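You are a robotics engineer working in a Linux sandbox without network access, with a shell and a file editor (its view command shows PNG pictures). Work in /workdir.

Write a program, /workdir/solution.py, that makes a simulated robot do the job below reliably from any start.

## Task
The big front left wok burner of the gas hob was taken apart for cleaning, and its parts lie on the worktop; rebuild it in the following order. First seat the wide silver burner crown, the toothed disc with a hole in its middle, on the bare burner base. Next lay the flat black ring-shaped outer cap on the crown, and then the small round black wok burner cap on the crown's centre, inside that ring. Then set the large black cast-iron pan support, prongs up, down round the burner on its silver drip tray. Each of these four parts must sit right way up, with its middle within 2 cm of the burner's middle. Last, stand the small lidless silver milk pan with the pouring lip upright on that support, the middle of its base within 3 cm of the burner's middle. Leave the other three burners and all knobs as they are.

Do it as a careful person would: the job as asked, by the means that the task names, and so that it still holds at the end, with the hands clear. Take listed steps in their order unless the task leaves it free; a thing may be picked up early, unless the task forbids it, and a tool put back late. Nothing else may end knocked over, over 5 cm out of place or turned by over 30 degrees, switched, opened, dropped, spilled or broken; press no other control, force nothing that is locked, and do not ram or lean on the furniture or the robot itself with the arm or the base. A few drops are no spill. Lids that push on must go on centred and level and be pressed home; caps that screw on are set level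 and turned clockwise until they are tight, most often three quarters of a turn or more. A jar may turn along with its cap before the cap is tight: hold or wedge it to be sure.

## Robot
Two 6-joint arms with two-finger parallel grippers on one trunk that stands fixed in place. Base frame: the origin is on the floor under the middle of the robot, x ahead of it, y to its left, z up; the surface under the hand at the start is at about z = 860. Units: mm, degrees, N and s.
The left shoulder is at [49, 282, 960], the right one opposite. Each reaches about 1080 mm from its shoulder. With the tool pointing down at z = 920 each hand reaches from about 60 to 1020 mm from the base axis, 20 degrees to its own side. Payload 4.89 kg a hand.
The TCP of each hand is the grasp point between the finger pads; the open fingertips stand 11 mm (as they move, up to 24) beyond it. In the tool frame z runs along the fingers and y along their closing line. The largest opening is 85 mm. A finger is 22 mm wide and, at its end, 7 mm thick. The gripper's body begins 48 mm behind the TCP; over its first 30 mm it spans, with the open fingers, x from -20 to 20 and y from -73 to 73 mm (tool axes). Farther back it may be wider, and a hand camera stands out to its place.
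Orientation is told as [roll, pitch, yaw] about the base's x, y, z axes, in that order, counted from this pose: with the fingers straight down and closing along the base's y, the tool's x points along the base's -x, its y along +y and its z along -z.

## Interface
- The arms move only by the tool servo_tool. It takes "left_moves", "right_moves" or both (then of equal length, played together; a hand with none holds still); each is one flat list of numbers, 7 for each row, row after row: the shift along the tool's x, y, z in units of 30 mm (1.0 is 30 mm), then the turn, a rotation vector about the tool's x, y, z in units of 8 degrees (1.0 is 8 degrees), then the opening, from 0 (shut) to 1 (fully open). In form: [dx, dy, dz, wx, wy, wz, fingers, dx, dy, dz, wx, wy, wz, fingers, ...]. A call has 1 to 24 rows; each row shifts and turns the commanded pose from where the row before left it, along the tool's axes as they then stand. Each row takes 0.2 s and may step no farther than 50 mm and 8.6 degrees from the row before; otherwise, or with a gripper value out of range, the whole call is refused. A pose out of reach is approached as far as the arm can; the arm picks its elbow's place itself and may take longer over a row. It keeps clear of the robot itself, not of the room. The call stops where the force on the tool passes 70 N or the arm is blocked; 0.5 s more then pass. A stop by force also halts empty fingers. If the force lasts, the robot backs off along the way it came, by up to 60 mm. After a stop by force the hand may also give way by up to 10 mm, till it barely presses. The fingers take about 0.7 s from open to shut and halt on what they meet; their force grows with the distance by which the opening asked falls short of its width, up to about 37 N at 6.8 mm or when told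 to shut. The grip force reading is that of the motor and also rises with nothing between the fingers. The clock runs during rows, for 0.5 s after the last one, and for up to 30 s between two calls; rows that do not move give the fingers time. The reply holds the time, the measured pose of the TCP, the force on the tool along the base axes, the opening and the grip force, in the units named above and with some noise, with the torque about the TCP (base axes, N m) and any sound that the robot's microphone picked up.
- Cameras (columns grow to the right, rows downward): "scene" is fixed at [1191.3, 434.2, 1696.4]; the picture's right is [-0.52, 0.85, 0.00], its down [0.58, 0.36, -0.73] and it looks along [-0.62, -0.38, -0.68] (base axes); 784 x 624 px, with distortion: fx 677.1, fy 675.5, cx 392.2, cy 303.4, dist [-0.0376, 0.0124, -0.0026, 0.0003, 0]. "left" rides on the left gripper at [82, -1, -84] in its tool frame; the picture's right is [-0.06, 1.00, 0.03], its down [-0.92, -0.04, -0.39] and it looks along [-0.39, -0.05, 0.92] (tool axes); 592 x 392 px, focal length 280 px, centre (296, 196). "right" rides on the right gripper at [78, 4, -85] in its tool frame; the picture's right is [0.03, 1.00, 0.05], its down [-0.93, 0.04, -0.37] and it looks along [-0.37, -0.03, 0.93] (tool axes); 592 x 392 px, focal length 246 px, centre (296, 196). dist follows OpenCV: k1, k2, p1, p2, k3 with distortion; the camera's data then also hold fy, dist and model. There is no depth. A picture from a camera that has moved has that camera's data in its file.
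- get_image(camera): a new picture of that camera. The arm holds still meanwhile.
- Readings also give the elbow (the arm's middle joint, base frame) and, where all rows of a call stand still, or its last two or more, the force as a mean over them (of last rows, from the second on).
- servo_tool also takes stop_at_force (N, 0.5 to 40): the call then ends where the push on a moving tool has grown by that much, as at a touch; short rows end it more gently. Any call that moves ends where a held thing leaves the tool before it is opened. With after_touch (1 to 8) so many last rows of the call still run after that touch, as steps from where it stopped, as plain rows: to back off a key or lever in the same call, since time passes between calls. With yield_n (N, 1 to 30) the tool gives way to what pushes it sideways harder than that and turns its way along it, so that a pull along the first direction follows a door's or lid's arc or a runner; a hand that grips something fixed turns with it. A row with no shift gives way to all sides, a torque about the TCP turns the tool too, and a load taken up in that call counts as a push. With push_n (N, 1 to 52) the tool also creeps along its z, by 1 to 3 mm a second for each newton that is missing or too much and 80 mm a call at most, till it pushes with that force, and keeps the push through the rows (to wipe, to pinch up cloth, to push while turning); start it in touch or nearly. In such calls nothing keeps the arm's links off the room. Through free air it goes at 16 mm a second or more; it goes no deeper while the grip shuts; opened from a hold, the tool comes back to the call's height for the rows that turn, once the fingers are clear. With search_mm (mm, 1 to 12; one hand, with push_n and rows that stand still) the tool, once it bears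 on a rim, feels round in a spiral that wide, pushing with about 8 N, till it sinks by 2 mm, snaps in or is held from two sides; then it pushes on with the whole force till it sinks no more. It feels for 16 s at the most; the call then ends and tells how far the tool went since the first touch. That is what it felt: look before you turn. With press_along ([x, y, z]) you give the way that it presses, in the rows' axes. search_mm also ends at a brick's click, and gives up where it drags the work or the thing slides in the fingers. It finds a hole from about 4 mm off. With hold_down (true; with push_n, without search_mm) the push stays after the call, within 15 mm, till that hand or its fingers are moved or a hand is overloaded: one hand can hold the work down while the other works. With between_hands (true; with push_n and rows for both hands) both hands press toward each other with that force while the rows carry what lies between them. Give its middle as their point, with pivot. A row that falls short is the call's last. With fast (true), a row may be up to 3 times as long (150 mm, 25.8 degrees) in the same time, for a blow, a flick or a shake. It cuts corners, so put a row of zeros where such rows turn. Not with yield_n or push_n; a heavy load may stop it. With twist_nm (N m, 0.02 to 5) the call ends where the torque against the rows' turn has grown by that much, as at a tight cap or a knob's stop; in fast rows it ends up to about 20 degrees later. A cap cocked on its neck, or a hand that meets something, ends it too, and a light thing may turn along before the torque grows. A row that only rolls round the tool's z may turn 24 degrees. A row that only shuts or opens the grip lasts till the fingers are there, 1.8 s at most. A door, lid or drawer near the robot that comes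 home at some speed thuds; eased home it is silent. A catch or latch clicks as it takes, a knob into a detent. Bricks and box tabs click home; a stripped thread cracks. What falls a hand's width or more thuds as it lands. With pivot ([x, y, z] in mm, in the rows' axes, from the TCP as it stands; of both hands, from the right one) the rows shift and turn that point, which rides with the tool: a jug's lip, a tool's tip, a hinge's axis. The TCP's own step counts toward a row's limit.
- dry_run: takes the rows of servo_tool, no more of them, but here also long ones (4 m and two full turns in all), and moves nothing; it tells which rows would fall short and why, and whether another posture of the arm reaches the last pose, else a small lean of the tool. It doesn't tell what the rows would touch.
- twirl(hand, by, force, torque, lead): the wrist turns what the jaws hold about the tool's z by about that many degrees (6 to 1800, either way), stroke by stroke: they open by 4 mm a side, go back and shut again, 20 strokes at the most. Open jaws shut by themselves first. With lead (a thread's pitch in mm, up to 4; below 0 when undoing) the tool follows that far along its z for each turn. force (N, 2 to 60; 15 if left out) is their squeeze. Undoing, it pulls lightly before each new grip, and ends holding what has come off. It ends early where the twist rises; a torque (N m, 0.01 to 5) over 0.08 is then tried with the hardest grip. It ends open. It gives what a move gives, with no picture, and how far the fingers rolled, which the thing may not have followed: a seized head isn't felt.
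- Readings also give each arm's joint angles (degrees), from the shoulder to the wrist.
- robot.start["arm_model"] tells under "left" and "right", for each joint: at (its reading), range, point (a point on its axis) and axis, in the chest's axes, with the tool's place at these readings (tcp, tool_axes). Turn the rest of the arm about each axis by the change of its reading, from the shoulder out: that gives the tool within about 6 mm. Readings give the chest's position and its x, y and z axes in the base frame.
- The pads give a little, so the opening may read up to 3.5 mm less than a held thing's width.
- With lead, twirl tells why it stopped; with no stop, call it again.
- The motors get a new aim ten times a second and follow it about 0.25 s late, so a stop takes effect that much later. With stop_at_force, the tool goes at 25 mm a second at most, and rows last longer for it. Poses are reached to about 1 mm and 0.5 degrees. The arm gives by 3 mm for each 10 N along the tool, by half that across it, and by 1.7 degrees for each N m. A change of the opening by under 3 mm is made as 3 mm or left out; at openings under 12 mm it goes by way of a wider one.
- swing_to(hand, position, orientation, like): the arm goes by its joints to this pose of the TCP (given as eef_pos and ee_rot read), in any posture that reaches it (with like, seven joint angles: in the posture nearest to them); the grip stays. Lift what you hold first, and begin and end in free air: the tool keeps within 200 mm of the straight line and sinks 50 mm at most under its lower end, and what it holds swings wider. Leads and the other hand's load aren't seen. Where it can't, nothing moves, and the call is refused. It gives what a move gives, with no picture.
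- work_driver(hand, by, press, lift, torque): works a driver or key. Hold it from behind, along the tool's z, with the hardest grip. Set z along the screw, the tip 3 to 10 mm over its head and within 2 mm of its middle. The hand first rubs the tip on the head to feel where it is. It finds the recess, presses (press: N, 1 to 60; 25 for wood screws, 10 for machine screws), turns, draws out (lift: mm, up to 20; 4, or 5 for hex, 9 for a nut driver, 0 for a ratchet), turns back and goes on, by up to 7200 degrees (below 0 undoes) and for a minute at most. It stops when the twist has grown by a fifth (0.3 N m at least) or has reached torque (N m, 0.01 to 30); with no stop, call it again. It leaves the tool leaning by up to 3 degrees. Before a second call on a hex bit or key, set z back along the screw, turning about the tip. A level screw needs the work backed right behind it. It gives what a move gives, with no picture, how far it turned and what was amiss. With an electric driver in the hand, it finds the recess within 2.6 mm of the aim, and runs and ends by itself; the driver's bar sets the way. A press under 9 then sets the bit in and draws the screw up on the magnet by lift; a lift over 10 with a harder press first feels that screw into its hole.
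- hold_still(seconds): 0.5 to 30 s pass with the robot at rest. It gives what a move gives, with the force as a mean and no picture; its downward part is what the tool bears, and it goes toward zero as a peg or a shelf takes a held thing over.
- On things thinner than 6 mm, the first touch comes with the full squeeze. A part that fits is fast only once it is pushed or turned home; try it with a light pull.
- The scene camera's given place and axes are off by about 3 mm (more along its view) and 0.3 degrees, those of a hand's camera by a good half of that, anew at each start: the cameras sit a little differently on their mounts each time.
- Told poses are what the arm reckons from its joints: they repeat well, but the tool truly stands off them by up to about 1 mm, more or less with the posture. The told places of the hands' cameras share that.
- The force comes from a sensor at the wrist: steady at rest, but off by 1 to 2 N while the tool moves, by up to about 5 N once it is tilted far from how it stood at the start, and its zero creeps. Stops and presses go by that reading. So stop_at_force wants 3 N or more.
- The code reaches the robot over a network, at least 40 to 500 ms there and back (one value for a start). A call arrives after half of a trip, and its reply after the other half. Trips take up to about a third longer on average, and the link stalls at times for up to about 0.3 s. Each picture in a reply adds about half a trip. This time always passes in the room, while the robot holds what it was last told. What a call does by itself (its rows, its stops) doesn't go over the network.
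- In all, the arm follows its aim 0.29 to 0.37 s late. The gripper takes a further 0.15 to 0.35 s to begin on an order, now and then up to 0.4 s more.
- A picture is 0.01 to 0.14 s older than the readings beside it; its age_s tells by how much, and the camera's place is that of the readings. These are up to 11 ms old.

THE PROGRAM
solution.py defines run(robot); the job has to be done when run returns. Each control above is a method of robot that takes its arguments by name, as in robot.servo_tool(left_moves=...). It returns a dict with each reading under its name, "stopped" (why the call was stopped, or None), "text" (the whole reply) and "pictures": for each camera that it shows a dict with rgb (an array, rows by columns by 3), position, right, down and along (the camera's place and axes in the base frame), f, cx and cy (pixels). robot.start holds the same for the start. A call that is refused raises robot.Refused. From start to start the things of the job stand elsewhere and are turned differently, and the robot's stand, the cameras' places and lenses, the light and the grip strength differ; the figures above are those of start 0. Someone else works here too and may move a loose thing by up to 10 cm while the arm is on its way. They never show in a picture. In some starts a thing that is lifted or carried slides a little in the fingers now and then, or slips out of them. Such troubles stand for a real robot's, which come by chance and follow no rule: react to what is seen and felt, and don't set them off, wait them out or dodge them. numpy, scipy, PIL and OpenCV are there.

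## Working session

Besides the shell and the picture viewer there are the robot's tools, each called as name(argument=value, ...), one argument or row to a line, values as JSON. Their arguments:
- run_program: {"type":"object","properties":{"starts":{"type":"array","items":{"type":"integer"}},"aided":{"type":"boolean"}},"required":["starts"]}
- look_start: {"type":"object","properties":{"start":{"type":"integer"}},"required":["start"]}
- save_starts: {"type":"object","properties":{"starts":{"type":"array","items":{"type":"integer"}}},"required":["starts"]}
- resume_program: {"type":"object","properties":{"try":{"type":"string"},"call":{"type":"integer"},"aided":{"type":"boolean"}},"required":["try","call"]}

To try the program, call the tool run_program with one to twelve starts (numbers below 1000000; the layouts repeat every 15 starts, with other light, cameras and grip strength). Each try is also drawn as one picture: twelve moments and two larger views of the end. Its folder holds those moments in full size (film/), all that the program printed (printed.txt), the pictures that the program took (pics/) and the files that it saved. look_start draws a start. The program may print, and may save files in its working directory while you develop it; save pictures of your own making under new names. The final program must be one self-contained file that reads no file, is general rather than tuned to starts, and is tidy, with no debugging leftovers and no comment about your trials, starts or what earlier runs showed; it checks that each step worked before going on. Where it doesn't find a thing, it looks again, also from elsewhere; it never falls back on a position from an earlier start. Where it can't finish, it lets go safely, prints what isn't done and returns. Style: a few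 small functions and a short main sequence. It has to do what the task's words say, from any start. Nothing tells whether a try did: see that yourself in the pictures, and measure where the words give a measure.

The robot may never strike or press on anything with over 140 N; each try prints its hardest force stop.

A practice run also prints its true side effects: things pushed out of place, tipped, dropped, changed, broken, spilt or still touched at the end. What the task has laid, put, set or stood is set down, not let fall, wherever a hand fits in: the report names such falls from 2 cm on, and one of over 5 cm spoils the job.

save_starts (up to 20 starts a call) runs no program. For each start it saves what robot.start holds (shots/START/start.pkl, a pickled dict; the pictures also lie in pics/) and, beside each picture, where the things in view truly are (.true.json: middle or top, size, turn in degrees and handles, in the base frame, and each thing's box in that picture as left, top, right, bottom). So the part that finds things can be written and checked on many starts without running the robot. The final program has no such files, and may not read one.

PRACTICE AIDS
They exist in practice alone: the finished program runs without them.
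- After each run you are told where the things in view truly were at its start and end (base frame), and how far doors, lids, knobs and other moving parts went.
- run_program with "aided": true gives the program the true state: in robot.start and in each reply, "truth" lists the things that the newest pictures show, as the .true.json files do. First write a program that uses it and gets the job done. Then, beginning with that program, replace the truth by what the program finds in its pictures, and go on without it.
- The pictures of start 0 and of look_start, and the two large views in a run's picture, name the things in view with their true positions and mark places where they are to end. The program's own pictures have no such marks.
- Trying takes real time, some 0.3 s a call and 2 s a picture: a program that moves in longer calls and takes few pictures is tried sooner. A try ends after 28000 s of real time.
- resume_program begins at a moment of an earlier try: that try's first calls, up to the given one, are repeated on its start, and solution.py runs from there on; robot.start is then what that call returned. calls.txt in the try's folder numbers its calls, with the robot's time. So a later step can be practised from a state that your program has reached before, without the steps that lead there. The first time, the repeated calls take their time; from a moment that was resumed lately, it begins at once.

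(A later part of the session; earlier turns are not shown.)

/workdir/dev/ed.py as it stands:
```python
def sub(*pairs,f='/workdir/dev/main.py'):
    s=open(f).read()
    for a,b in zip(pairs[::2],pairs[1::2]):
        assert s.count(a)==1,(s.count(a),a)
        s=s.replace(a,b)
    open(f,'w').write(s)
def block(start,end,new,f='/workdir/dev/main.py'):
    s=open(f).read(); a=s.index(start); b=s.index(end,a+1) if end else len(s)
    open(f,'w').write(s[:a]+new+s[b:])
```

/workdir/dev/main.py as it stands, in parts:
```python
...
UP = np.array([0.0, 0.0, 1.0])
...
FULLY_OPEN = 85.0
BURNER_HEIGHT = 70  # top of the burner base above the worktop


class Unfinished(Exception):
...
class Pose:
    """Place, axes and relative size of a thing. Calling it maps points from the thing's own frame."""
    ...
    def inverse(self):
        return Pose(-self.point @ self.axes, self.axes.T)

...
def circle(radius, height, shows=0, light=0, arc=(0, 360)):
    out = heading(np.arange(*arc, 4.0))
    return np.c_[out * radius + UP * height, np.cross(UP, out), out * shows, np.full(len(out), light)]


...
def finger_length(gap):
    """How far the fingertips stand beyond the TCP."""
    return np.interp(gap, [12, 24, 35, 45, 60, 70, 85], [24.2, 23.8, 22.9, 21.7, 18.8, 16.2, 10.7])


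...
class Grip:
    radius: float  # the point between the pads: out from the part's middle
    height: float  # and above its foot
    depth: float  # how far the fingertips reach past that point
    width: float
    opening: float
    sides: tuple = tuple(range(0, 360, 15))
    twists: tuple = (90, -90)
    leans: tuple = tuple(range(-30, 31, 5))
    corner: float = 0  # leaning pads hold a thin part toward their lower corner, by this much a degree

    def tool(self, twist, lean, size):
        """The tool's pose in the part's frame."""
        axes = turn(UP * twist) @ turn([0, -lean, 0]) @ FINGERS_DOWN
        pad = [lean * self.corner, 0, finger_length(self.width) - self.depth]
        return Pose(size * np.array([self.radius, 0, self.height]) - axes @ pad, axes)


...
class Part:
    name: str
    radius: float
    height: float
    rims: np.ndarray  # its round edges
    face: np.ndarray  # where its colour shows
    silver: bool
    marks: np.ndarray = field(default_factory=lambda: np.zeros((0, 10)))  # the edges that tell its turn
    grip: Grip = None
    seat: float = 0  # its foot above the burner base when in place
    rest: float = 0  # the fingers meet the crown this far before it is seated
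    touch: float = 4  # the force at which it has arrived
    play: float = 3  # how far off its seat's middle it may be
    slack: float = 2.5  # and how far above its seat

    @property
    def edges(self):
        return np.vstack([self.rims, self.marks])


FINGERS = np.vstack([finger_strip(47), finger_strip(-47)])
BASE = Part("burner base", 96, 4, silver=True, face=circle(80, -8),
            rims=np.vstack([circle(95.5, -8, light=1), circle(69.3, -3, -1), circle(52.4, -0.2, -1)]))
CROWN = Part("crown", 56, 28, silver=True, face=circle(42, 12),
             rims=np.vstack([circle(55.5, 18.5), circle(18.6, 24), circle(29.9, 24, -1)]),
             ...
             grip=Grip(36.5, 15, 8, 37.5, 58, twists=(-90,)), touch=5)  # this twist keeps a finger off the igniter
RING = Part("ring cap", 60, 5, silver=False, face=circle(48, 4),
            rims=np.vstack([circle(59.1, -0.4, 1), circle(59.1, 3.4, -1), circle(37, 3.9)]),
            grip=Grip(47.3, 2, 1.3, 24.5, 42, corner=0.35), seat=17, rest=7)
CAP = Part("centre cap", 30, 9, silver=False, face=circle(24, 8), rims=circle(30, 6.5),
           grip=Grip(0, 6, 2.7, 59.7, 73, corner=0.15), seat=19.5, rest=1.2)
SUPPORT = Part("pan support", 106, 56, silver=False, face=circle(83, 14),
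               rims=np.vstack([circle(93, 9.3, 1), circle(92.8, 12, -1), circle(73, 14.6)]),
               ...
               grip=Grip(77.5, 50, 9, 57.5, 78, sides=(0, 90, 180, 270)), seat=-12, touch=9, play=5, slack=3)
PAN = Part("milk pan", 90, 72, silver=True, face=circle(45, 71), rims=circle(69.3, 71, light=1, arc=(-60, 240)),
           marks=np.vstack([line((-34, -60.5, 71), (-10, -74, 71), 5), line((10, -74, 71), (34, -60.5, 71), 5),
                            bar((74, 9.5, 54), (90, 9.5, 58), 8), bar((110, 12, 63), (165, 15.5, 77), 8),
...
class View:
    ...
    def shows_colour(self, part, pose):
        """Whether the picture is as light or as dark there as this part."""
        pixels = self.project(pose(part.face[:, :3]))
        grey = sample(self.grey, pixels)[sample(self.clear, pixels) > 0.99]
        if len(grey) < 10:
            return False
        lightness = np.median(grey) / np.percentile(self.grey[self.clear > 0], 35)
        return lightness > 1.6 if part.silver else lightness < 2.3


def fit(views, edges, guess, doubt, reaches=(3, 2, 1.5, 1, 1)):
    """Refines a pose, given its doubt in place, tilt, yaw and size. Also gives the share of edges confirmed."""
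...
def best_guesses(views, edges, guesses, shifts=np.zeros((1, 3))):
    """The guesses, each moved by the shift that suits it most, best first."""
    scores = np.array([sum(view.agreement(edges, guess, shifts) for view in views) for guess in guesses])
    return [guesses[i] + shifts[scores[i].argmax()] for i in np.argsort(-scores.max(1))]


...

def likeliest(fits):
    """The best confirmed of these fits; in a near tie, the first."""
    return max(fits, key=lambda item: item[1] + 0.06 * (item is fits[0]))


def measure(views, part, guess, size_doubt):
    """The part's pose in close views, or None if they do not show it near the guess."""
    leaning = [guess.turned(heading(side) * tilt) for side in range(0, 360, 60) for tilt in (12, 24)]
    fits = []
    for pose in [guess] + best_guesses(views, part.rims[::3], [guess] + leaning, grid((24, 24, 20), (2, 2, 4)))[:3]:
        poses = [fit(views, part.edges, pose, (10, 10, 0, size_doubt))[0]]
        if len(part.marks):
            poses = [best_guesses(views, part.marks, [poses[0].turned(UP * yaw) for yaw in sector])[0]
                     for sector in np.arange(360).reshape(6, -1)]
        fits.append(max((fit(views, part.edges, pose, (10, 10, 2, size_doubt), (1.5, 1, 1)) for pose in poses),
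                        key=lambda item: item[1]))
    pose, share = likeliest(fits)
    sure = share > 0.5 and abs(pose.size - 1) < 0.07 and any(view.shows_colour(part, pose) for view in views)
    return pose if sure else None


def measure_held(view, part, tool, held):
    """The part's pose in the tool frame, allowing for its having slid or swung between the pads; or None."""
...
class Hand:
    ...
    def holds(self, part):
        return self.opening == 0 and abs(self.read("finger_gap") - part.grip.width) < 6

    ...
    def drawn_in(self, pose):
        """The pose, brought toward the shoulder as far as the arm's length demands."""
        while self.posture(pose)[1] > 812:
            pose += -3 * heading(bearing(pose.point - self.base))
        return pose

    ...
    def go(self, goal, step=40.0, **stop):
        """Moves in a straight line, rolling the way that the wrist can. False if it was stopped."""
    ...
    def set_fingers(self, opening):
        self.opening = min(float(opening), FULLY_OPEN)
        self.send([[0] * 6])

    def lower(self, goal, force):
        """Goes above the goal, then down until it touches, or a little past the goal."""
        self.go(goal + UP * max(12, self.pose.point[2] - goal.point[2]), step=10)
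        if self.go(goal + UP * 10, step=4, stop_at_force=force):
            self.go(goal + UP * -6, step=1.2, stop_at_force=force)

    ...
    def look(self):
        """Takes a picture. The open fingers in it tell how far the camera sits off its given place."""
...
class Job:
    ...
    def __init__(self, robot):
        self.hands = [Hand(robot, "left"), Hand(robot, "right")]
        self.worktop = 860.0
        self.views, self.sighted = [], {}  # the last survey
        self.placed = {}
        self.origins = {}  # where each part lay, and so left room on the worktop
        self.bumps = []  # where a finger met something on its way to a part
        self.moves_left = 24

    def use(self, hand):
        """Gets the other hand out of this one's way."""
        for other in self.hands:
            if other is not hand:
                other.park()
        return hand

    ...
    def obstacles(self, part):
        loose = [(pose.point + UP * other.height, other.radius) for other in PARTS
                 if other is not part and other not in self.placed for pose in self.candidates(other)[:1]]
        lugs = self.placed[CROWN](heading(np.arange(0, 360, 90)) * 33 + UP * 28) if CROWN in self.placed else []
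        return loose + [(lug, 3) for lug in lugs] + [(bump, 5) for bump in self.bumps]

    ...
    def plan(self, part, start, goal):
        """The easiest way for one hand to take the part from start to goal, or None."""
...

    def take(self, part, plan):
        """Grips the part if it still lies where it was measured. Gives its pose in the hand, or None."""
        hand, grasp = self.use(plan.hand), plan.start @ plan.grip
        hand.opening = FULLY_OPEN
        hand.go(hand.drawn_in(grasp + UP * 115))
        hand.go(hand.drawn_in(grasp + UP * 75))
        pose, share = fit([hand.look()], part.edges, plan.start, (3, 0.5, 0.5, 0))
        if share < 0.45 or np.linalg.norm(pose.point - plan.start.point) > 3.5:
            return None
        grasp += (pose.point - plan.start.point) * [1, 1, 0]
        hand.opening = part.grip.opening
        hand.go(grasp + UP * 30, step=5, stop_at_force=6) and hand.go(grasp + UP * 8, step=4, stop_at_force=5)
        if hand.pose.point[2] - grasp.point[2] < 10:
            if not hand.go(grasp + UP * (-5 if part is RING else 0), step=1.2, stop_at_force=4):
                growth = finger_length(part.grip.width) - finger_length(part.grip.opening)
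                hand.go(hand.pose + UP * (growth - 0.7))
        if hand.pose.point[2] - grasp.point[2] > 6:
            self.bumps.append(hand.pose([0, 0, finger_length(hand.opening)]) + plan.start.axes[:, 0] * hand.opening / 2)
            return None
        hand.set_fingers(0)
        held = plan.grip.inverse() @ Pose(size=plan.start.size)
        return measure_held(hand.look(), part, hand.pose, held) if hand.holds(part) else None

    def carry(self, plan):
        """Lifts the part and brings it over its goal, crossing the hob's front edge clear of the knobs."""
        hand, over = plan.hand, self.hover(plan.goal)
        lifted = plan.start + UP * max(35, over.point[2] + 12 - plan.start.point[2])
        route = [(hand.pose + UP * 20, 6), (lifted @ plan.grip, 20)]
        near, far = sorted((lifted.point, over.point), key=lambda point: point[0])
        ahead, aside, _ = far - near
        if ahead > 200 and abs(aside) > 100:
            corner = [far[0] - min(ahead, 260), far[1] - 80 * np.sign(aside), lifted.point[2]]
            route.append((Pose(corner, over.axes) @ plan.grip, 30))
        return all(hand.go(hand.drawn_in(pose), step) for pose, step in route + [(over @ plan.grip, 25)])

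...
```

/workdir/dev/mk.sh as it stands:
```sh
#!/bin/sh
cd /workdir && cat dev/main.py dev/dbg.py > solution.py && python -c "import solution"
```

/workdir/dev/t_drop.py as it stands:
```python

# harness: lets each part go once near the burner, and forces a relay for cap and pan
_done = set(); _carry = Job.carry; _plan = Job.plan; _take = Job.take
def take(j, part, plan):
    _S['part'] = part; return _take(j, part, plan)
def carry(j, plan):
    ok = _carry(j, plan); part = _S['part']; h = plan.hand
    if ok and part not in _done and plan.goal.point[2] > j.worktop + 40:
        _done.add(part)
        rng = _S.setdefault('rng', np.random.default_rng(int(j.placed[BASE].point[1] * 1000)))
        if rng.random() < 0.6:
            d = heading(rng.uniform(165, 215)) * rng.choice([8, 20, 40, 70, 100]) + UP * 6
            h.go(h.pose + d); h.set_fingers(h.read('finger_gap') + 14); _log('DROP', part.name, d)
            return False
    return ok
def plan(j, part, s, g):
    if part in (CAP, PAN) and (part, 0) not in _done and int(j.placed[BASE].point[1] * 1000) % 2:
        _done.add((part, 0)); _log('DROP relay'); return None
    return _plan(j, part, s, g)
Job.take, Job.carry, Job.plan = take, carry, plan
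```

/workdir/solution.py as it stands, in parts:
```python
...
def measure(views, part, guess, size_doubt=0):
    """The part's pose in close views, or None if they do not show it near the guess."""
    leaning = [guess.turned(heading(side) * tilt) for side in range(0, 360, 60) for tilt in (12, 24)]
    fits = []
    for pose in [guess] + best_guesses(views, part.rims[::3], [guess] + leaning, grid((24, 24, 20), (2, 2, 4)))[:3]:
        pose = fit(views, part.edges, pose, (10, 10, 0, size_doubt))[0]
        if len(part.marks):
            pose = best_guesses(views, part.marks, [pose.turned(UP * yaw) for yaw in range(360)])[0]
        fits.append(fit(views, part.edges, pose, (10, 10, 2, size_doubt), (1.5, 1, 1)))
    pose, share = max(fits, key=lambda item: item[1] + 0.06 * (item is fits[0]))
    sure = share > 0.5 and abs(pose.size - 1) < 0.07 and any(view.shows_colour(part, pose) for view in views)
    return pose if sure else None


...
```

```bash
cd /workdir/dev && python - <<'E'
from ed import *
sub('''        poses = [fit(views, part.edges, pose, (10, 10, 0, size_doubt))[0]]
        if len(part.marks):
            poses = [best_guesses(views, part.marks, [poses[0].turned(UP * yaw) for yaw in sector])[0]
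                     for sector in np.arange(360).reshape(6, -1)]
        fits.append(max((fit(views, part.edges, pose, (10, 10, 2, size_doubt), (1.5, 1, 1)) for pose in poses),
                        key=lambda item: item[1]))
''','''        pose = fit(views, part.edges, pose, (10, 10, 0, size_doubt))[0]
        fits.append(likeliest([fit(views, part.edges, turned, (10, 10, 2, size_doubt), (1.5, 1, 1))
                               for turned in likely_turns(views, part, pose)]))
''',
'''def likeliest(fits):''','''def likely_turns(views, part, pose):
    """The pose at the best yaw within each sixth of a turn, best first."""
    if not len(part.marks):
        return [pose]
    sectors = [[pose.turned(UP * yaw) for yaw in range(first, first + 60)] for first in range(0, 360, 60)]
    return best_guesses(views, part.marks, [best_guesses(views, part.marks, poses)[0] for poses in sectors])


def likeliest(fits):''',
'sure = share > 0.5 and','sure = share > 0.53 and',
'    silver: bool\n','    lightness: tuple  # the range of that colour, relative to the dark worktop\n',
'4, silver=True,','4, lightness=(1.8, 9),','28, silver=True,','28, lightness=(1.8, 9),','5, silver=False,','5, lightness=(0, 3),',
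'9, silver=False,','9, lightness=(0, 2.45),','56, silver=False,','56, lightness=(0, 2.45),','72, silver=True,','72, lightness=(1.4, 9),',
'return lightness > 1.6 if part.silver else lightness < 2.3','return part.lightness[0] < lightness < part.lightness[1]',
'face=circle(45, 71), rims=','face=circle(45, 71),\n           rims=',
'''        return loose + [(lug, 3) for lug in lugs] + [(bump, 5) for bump in self.bumps]''',
'''        hob = (self.placed[BASE].point + [3000 - HOB_FRONT, 0, -12], 3000)
        return [hob] + loose + [(lug, 3) for lug in lugs] + [(bump, 10) for bump in self.bumps]''',
'''BURNER_HEIGHT = 70  # top of the burner base above the worktop
''','''BURNER_HEIGHT = 70  # top of the burner base above the worktop
HOB_FRONT = 180  # from the burner's middle to the strip in front of the hob
''',
'self.moves_left = 24','self.moves_left = 30')
block('    def take(self','    def carry(','''    def take(self, part, plan):
        """Grips the part if it still lies where it was measured. Gives its pose in the hand, or None."""
        hand, grasp = self.use(plan.hand), plan.start @ plan.grip
        hand.opening = FULLY_OPEN
        hand.go(hand.drawn_in(grasp + UP * 115))
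        hand.go(hand.drawn_in(grasp + UP * 75))
        pose, share = fit([hand.look()], part.edges, plan.start, (3, 0.5, 0.5, 0))
        if share < 0.45 or np.linalg.norm(pose.point - plan.start.point) > 3.5:
            return None
        if not hand.pinch(part, grasp + (pose.point - plan.start.point) * [1, 1, 0]):
            outer_finger = plan.start.axes[:, 0] * part.grip.opening / 2
            self.bumps.append(hand.pose([0, 0, finger_length(part.grip.opening)]) + outer_finger)
            return None
        return measure_held(hand.look(), part, hand.pose, plan.grip.inverse() @ Pose(size=plan.start.size))

''')
sub('''    def lower(self, goal, force):''','''    def pinch(self, part, grasp):
        """Goes down round the part, feeling for what is in the way, and shuts if the fingers got deep enough."""
        grip = part.grip
        self.opening = grip.opening
        if self.go(grasp + UP * 30, step=5, stop_at_force=6) and self.go(grasp + UP * 8, step=4, stop_at_force=5):
            if not self.go(grasp + UP * -grip.feel, step=1.2, stop_at_force=4):
                self.go(self.pose + UP * (finger_length(grip.width) - finger_length(grip.opening) - 0.7))
        if self.pose.point[2] - grasp.point[2] < grip.depth + 1.5:
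            self.set_fingers(0)
        return self.holds(part)

    def lower(self, goal, force):''',
"42, corner=0.35)","42, corner=0.35, feel=5)",
'''by this much a degree
''','''by this much a degree
    feel: float = 0  # how much farther the fingers go down to feel for the surface under it
''')
E
python t6.py '01[016]_*' 2>&1 | grep changed | grep -v start11; sh mk.sh; cat main.py dbg.py t_drop.py > ../solution.py
```

```text
(no output)
```

run_program(
  starts=[4,9,11,1,12],
  aided=true,
)

```text
start 4: the program ran to its end; ended at 696 s after 401 calls; force stops 0; side effects: milk pan tipped; milk pan was dropped, not set down; picture: runs/017_start4/film.png
truly, at the start (base frame, mm): wok burner crown middle [517.0, 190.0, 876.0], turned -84.0 degrees; wok burner base top [855.0, 219.0, 931.0], turned -88.0 degrees; ring-shaped outer burner cap middle [573.0, 10.0, 864.0], turned 128.0 degrees; wok burner head top [517.0, 190.0, 881.0], turned -84.0 degrees; wok burner cap middle [439.0, -218.0, 866.0], turned 66.0 degrees; large pan support middle [563.0, 377.0, 889.0], turned -178.0 degrees; wok burner drip tray top [855.0, 219.0, 919.0], turned -88.0 degrees; milk pan middle [498.0, -467.0, 911.0], turned -71.0 degrees; wok burner top [563.0, 377.0, 917.0], turned -177.0 degrees; small burner knob middle [774.0, -129.0, 940.0], turned to 0.0 degrees (shut 0.0, open 180.0); back right burner knob middle [772.0, -68.0, 940.0], turned to 0.0 degrees (shut 0.0, open 180.0); small burner knob top middle [774.0, -129.0, 927.0], slid to -0.0 (shut 0.0, open 3.0); back right burner knob top middle [772.0, -68.0, 927.0], slid to -0.0 (shut 0.0, open 3.0); back left burner knob middle [771.0, -7.0, 940.0], turned to 0.0 degrees (shut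 0.0, open 180.0); battery drawer middle [768.0, 229.0, 878.0], slid to 0.0 (shut 0.0, open 82.0); back left burner knob top middle [771.0, -7.0, 927.0], slid to -0.0 (shut 0.0, open 3.0)
truly, at the end (base frame, mm): wok burner crown middle [855.0, 218.0, 946.0], turned -78.0 degrees; wok burner base top [855.0, 219.0, 931.0], turned -88.0 degrees; ring-shaped outer burner cap middle [855.0, 218.0, 951.0], turned -164.0 degrees; wok burner head top [855.0, 218.0, 951.0], turned -78.0 degrees; wok burner cap middle [855.0, 219.0, 956.0], turned 85.0 degrees; large pan support middle [854.0, 221.0, 947.0], turned 115.0 degrees; wok burner drip tray top [855.0, 219.0, 919.0], turned -88.0 degrees; milk pan middle [623.0, 59.0, 902.0], turned -112.0 degrees; wok burner top [854.0, 221.0, 975.0], turned 116.0 degrees; measuring jug middle [508.0, -715.0, 934.0], turned -126.0 degrees; sponge middle [502.0, 758.0, 878.0]
truly, parts that move: small burner knob turns from 0 (shut) to 180 (open) degrees: 0 at the start, 0 to 0 on the way, 0 at the end; back right burner knob turns from 0 (shut) to 180 (open) degrees: 0 at the start, 0 to 0 on the way, 0 at the end; small burner knob top slides from 0 (shut) to 3 (open) mm: -0 at the start, -0 to -0 on the way, -0 at the end; back right burner knob top slides from 0 (shut) to 3 (open) mm: -0 at the start, -0 to -0 on the way, -0 at the end; back left burner knob turns from 0 (shut) to 180 (open) degrees: 0 at the start, 0 to 0 on the way, 0 at the end; battery drawer slides from 0 (shut) to 82 (open) mm: 0 at the start, 0 to 0 on the way, 0 at the end; back left burner knob top slides from 0 (shut) to 3 (open) mm: -0 at the start, -0 to -0 on the way, -0 at the end; wok burner knob turns from 0 (shut) to 180 (open) degrees: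 0 at the start, 0 to 0 on the way, 0 at the end
Stopped: the milk pan was not found. Not in place: milk pan
end 696.1 s, 126 pictures

start 9: the program ran to its end; ended at 519 s after 311 calls; force stops 0; side effects: ring-shaped outer burner cap was let fall 3 cm into its place; picture: runs/017_start9/film.png
truly, at the start (base frame, mm): wok burner crown middle [574.0, 144.0, 865.0], turned -1.0 degrees; wok burner base top [904.0, 201.0, 920.0], turned -88.0 degrees; ring-shaped outer burner cap middle [635.0, -60.0, 852.0], turned -64.0 degrees; wok burner head top [574.0, 144.0, 870.0], turned -1.0 degrees; wok burner cap middle [501.0, -354.0, 855.0], turned -69.0 degrees; large pan support middle [507.0, 423.0, 878.0], turned 128.0 degrees; wok burner drip tray top [904.0, 201.0, 908.0], turned -88.0 degrees; milk pan middle [685.0, -491.0, 900.0], turned -75.0 degrees; wok burner top [507.0, 423.0, 906.0], turned 129.0 degrees; small burner knob middle [828.0, -147.0, 929.0], turned to 0.0 degrees (shut 0.0, open 180.0); small burner knob top middle [828.0, -147.0, 916.0], slid to -0.0 (shut 0.0, open 3.0); back right burner knob middle [825.0, -86.0, 929.0], turned to 0.0 degrees (shut 0.0, open 180.0); back right burner knob top middle [825.0, -86.0, 916.0], slid to -0.0 (shut 0.0, open 3.0); back left burner knob middle [823.0, -25.0, 929.0], turned to 0.0 degrees (shut 0.0, open 180.0); back left burner knob top middle [823.0, -25.0, 916.0], slid to -0.0 (shut 0.0, open 3.0); wok burner knob middle [821.0, 36.0, 929.0], turned to 0.0 degrees (shut 0.0, open 180.0)
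truly, at the end (base frame, mm): wok burner crown middle [905.0, 201.0, 935.0], turned 131.0 degrees; wok burner base top [904.0, 201.0, 920.0], turned -88.0 degrees; ring-shaped outer burner cap middle [946.0, 250.0, 933.0], turned 33.0 degrees; wok burner head top [905.0, 201.0, 940.0], turned 131.0 degrees; wok burner cap middle [501.0, -354.0, 855.0], turned -69.0 degrees; large pan support middle [507.0, 423.0, 878.0], turned 128.0 degrees; wok burner drip tray top [904.0, 201.0, 908.0], turned -88.0 degrees; milk pan middle [685.0, -491.0, 900.0], turned -75.0 degrees; wok burner top [507.0, 423.0, 906.0], turned 129.0 degrees; measuring jug middle [552.0, -715.0, 923.0], turned -142.0 degrees; sponge middle [513.0, 745.0, 867.0]
truly, parts that move: small burner knob turns from 0 (shut) to 180 (open) degrees: 0 at the start, 0 to 0 on the way, 0 at the end; small burner knob top slides from 0 (shut) to 3 (open) mm: -0 at the start, -0 to -0 on the way, -0 at the end; back right burner knob turns from 0 (shut) to 180 (open) degrees: 0 at the start, 0 to 0 on the way, 0 at the end; back right burner knob top slides from 0 (shut) to 3 (open) mm: -0 at the start, -0 to -0 on the way, -0 at the end; back left burner knob turns from 0 (shut) to 180 (open) degrees: 0 at the start, 0 to 0 on the way, 0 at the end; back left burner knob top slides from 0 (shut) to 3 (open) mm: -0 at the start, -0 to -0 on the way, -0 at the end; wok burner knob turns from 0 (shut) to 180 (open) degrees: 0 at the start, 0 to 0 on the way, 0 at the end; battery drawer slides from 0 (shut) to 82 (open) mm: 0 at the start, 0 to 0 on the way, 0 at the end
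Stopped: the ring cap was not found. Not in place: ring cap, centre cap, pan support, milk pan
end 519.0 s, 105 pictures

start 11: the program ran to its end; ended at 692 s after 368 calls; force stops 0; side effects: none; picture: runs/017_start11/film.png
truly, at the start (base frame, mm): wok burner crown middle [602.0, 171.0, 869.0], turned 128.0 degrees; wok burner base top [875.0, 212.0, 925.0], turned -87.0 degrees; ring-shaped outer burner cap middle [496.0, -46.0, 857.0], turned 67.0 degrees; wok burner head top [602.0, 171.0, 874.0], turned 128.0 degrees; wok burner cap middle [542.0, -241.0, 859.0], turned -121.0 degrees; large pan support middle [554.0, 439.0, 882.0], turned -113.0 degrees; wok burner drip tray top [875.0, 212.0, 913.0], turned -87.0 degrees; milk pan middle [557.0, -472.0, 904.0], turned -105.0 degrees; wok burner top [554.0, 439.0, 910.0], turned -112.0 degrees; small burner knob middle [803.0, -137.0, 933.0], turned to 0.0 degrees (shut 0.0, open 180.0); back right burner knob middle [800.0, -76.0, 933.0], turned to 0.0 degrees (shut 0.0, open 180.0); small burner knob top middle [803.0, -137.0, 921.0], slid to -0.0 (shut 0.0, open 3.0); back right burner knob top middle [800.0, -76.0, 921.0], slid to -0.0 (shut 0.0, open 3.0); back left burner knob middle [796.0, -15.0, 933.0], turned to 0.0 degrees (shut 0.0, open 180.0); battery middle [821.0, 399.0, 885.0], turned -91.0 degrees; back left burner knob top middle [796.0, -15.0, 921.0], slid to -0.0 (shut 0.0, open 3.0)
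truly, at the end (base frame, mm): wok burner crown middle [874.0, 212.0, 939.0], turned 128.0 degrees; ring-shaped outer burner cap middle [873.0, 213.0, 944.0], turned 108.0 degrees; wok burner head top [874.0, 212.0, 944.0], turned 128.0 degrees; large pan support middle [876.0, 213.0, 940.0], turned -135.0 degrees; milk pan middle [871.0, 293.0, 1017.0], turned 91.0 degrees; wok burner top [876.0, 213.0, 968.0], turned -134.0 degrees; sponge middle [457.0, 749.0, 871.0]; measuring jug middle [595.0, -774.0, 927.0], turned -72.0 degrees
truly, parts that move: small burner knob turns from 0 (shut) to 180 (open) degrees: 0 at the start, 0 to 0 on the way, 0 at the end; back right burner knob turns from 0 (shut) to 180 (open) degrees: 0 at the start, 0 to 0 on the way, 0 at the end; small burner knob top slides from 0 (shut) to 3 (open) mm: -0 at the start, -0 to -0 on the way, -0 at the end; back right burner knob top slides from 0 (shut) to 3 (open) mm: -0 at the start, -0 to -0 on the way, -0 at the end; back left burner knob turns from 0 (shut) to 180 (open) degrees: 0 at the start, 0 to 0 on the way, 0 at the end; back left burner knob top slides from 0 (shut) to 3 (open) mm: -0 at the start, -0 to -0 on the way, -0 at the end; wok burner knob turns from 0 (shut) to 180 (open) degrees: 0 at the start, 0 to 0 on the way, 0 at the end; battery drawer slides from 0 (shut) to 82 (open) mm: 0 at the start, 0 to 0 on the way, 0 at the end
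end 692.4 s, 97 pictures

start 1: the program ran to its end; ended at 1131 s after 671 calls; force stops 0; side effects: milk pan was dropped, not set down; picture: runs/017_start1/film.png
truly, at the start (base frame, mm): wok burner crown middle [517.0, 194.0, 877.0], turned -91.0 degrees; wok burner base top [877.0, 282.0, 933.0], turned -84.0 degrees; ring-shaped outer burner cap middle [492.0, -33.0, 865.0], turned 78.0 degrees; wok burner head top [517.0, 194.0, 882.0], turned -91.0 degrees; wok burner cap middle [522.0, -175.0, 867.0], turned -102.0 degrees; large pan support middle [482.0, 418.0, 890.0], turned -152.0 degrees; wok burner drip tray top [877.0, 282.0, 921.0], turned -84.0 degrees; milk pan middle [667.0, -387.0, 912.0], turned -79.0 degrees; wok burner top [482.0, 418.0, 918.0], turned -151.0 degrees; back right burner knob middle [816.0, -10.0, 941.0], turned to 0.0 degrees (shut 0.0, open 180.0); small burner knob middle [822.0, -70.0, 941.0], turned to 0.0 degrees (shut 0.0, open 180.0); back left burner knob middle [810.0, 51.0, 941.0], turned to 0.0 degrees (shut 0.0, open 180.0); back right burner knob top middle [816.0, -10.0, 929.0], slid to -0.0 (shut 0.0, open 3.0); small burner knob top middle [822.0, -70.0, 929.0], slid to -0.0 (shut 0.0, open 3.0); back left burner knob top middle [810.0, 51.0, 929.0], slid to -0.0 (shut 0.0, open 3.0); battery middle [771.0, 457.0, 893.0], turned -99.0 degrees
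truly, at the end (base frame, mm): wok burner crown middle [877.0, 281.0, 947.0], turned -86.0 degrees; wok burner base top [877.0, 282.0, 933.0], turned -84.0 degrees; ring-shaped outer burner cap middle [877.0, 280.0, 952.0], turned 66.0 degrees; wok burner head top [877.0, 281.0, 952.0], turned -86.0 degrees; wok burner cap middle [877.0, 280.0, 957.0], turned -175.0 degrees; large pan support middle [876.0, 280.0, 948.0], turned 9.0 degrees; wok burner drip tray top [877.0, 282.0, 921.0], turned -84.0 degrees; milk pan middle [861.0, 540.0, 904.0], turned 79.0 degrees; wok burner top [876.0, 280.0, 976.0], turned 10.0 degrees; measuring jug middle [575.0, -631.0, 935.0], turned -126.0 degrees; sponge middle [410.0, 760.0, 879.0]
truly, parts that move: back right burner knob turns from 0 (shut) to 180 (open) degrees: 0 at the start, 0 to 0 on the way, 0 at the end; small burner knob turns from 0 (shut) to 180 (open) degrees: 0 at the start, 0 to 0 on the way, 0 at the end; back left burner knob turns from 0 (shut) to 180 (open) degrees: 0 at the start, 0 to 0 on the way, 0 at the end; back right burner knob top slides from 0 (shut) to 3 (open) mm: -0 at the start, -0 to -0 on the way, -0 at the end; small burner knob top slides from 0 (shut) to 3 (open) mm: -0 at the start, -0 to -0 on the way, -0 at the end; back left burner knob top slides from 0 (shut) to 3 (open) mm: -0 at the start, -0 to -0 on the way, -0 at the end; battery drawer slides from 0 (shut) to 82 (open) mm: 0 at the start, 0 to 0 on the way, 0 at the end; wok burner knob turns from 0 (shut) to 180 (open) degrees: 0 at the start, 0 to 0 on the way, 0 at the end
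Stopped: the milk pan was not found. Not in place: milk pan
end 1131.2 s, 197 pictures

start 12: the program ran to its end; ended at 735 s after 387 calls; force stops 0; side effects: none; picture: runs/017_start12/film.png
truly, at the start (base frame, mm): wok burner crown middle [536.0, 142.0, 871.0], turned 0.0 degrees; wok burner base top [935.0, 165.0, 926.0], turned -93.0 degrees; ring-shaped outer burner cap middle [638.0, -19.0, 858.0], turned -87.0 degrees; wok burner head top [536.0, 142.0, 876.0], turned 0.0 degrees; wok burner cap middle [553.0, -152.0, 861.0], turned 62.0 degrees; large pan support middle [599.0, 350.0, 884.0], turned 161.0 degrees; wok burner drip tray top [935.0, 165.0, 914.0], turned -93.0 degrees; milk pan middle [552.0, -410.0, 906.0], turned -85.0 degrees; wok burner top [599.0, 350.0, 912.0], turned 162.0 degrees
truly, at the end (base frame, mm): wok burner crown middle [934.0, 165.0, 941.0], turned 130.0 degrees; ring-shaped outer burner cap middle [933.0, 167.0, 953.0], turned -61.0 degrees; wok burner head top [934.0, 165.0, 946.0], turned 130.0 degrees; large pan support middle [935.0, 166.0, 942.0], turned -135.0 degrees; milk pan middle [925.0, 240.0, 1019.0], turned 100.0 degrees; wok burner top [935.0, 166.0, 970.0], turned -134.0 degrees; measuring jug middle [505.0, -784.0, 929.0], turned -98.0 degrees; sponge middle [594.0, 709.0, 873.0]
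truly, parts that move: small burner knob turns from 0 (shut) to 180 (open) degrees: 0 at the start, 0 to 0 on the way, 0 at the end; back right burner knob turns from 0 (shut) to 180 (open) degrees: 0 at the start, 0 to 0 on the way, 0 at the end; small burner knob top slides from 0 (shut) to 3 (open) mm: -0 at the start, -0 to -0 on the way, -0 at the end; back right burner knob top slides from 0 (shut) to 3 (open) mm: -0 at the start, -0 to -0 on the way, -0 at the end; back left burner knob turns from 0 (shut) to 180 (open) degrees: 0 at the start, 0 to 0 on the way, 0 at the end; back left burner knob top slides from 0 (shut) to 3 (open) mm: -0 at the start, -0 to -0 on the way, -0 at the end; wok burner knob turns from 0 (shut) to 180 (open) degrees: 0 at the start, 0 to 0 on the way, 0 at the end; battery drawer slides from 0 (shut) to 82 (open) mm: 0 at the start, 0 to 0 on the way, 0 at the end
end 735.4 s, 102 pictures
```

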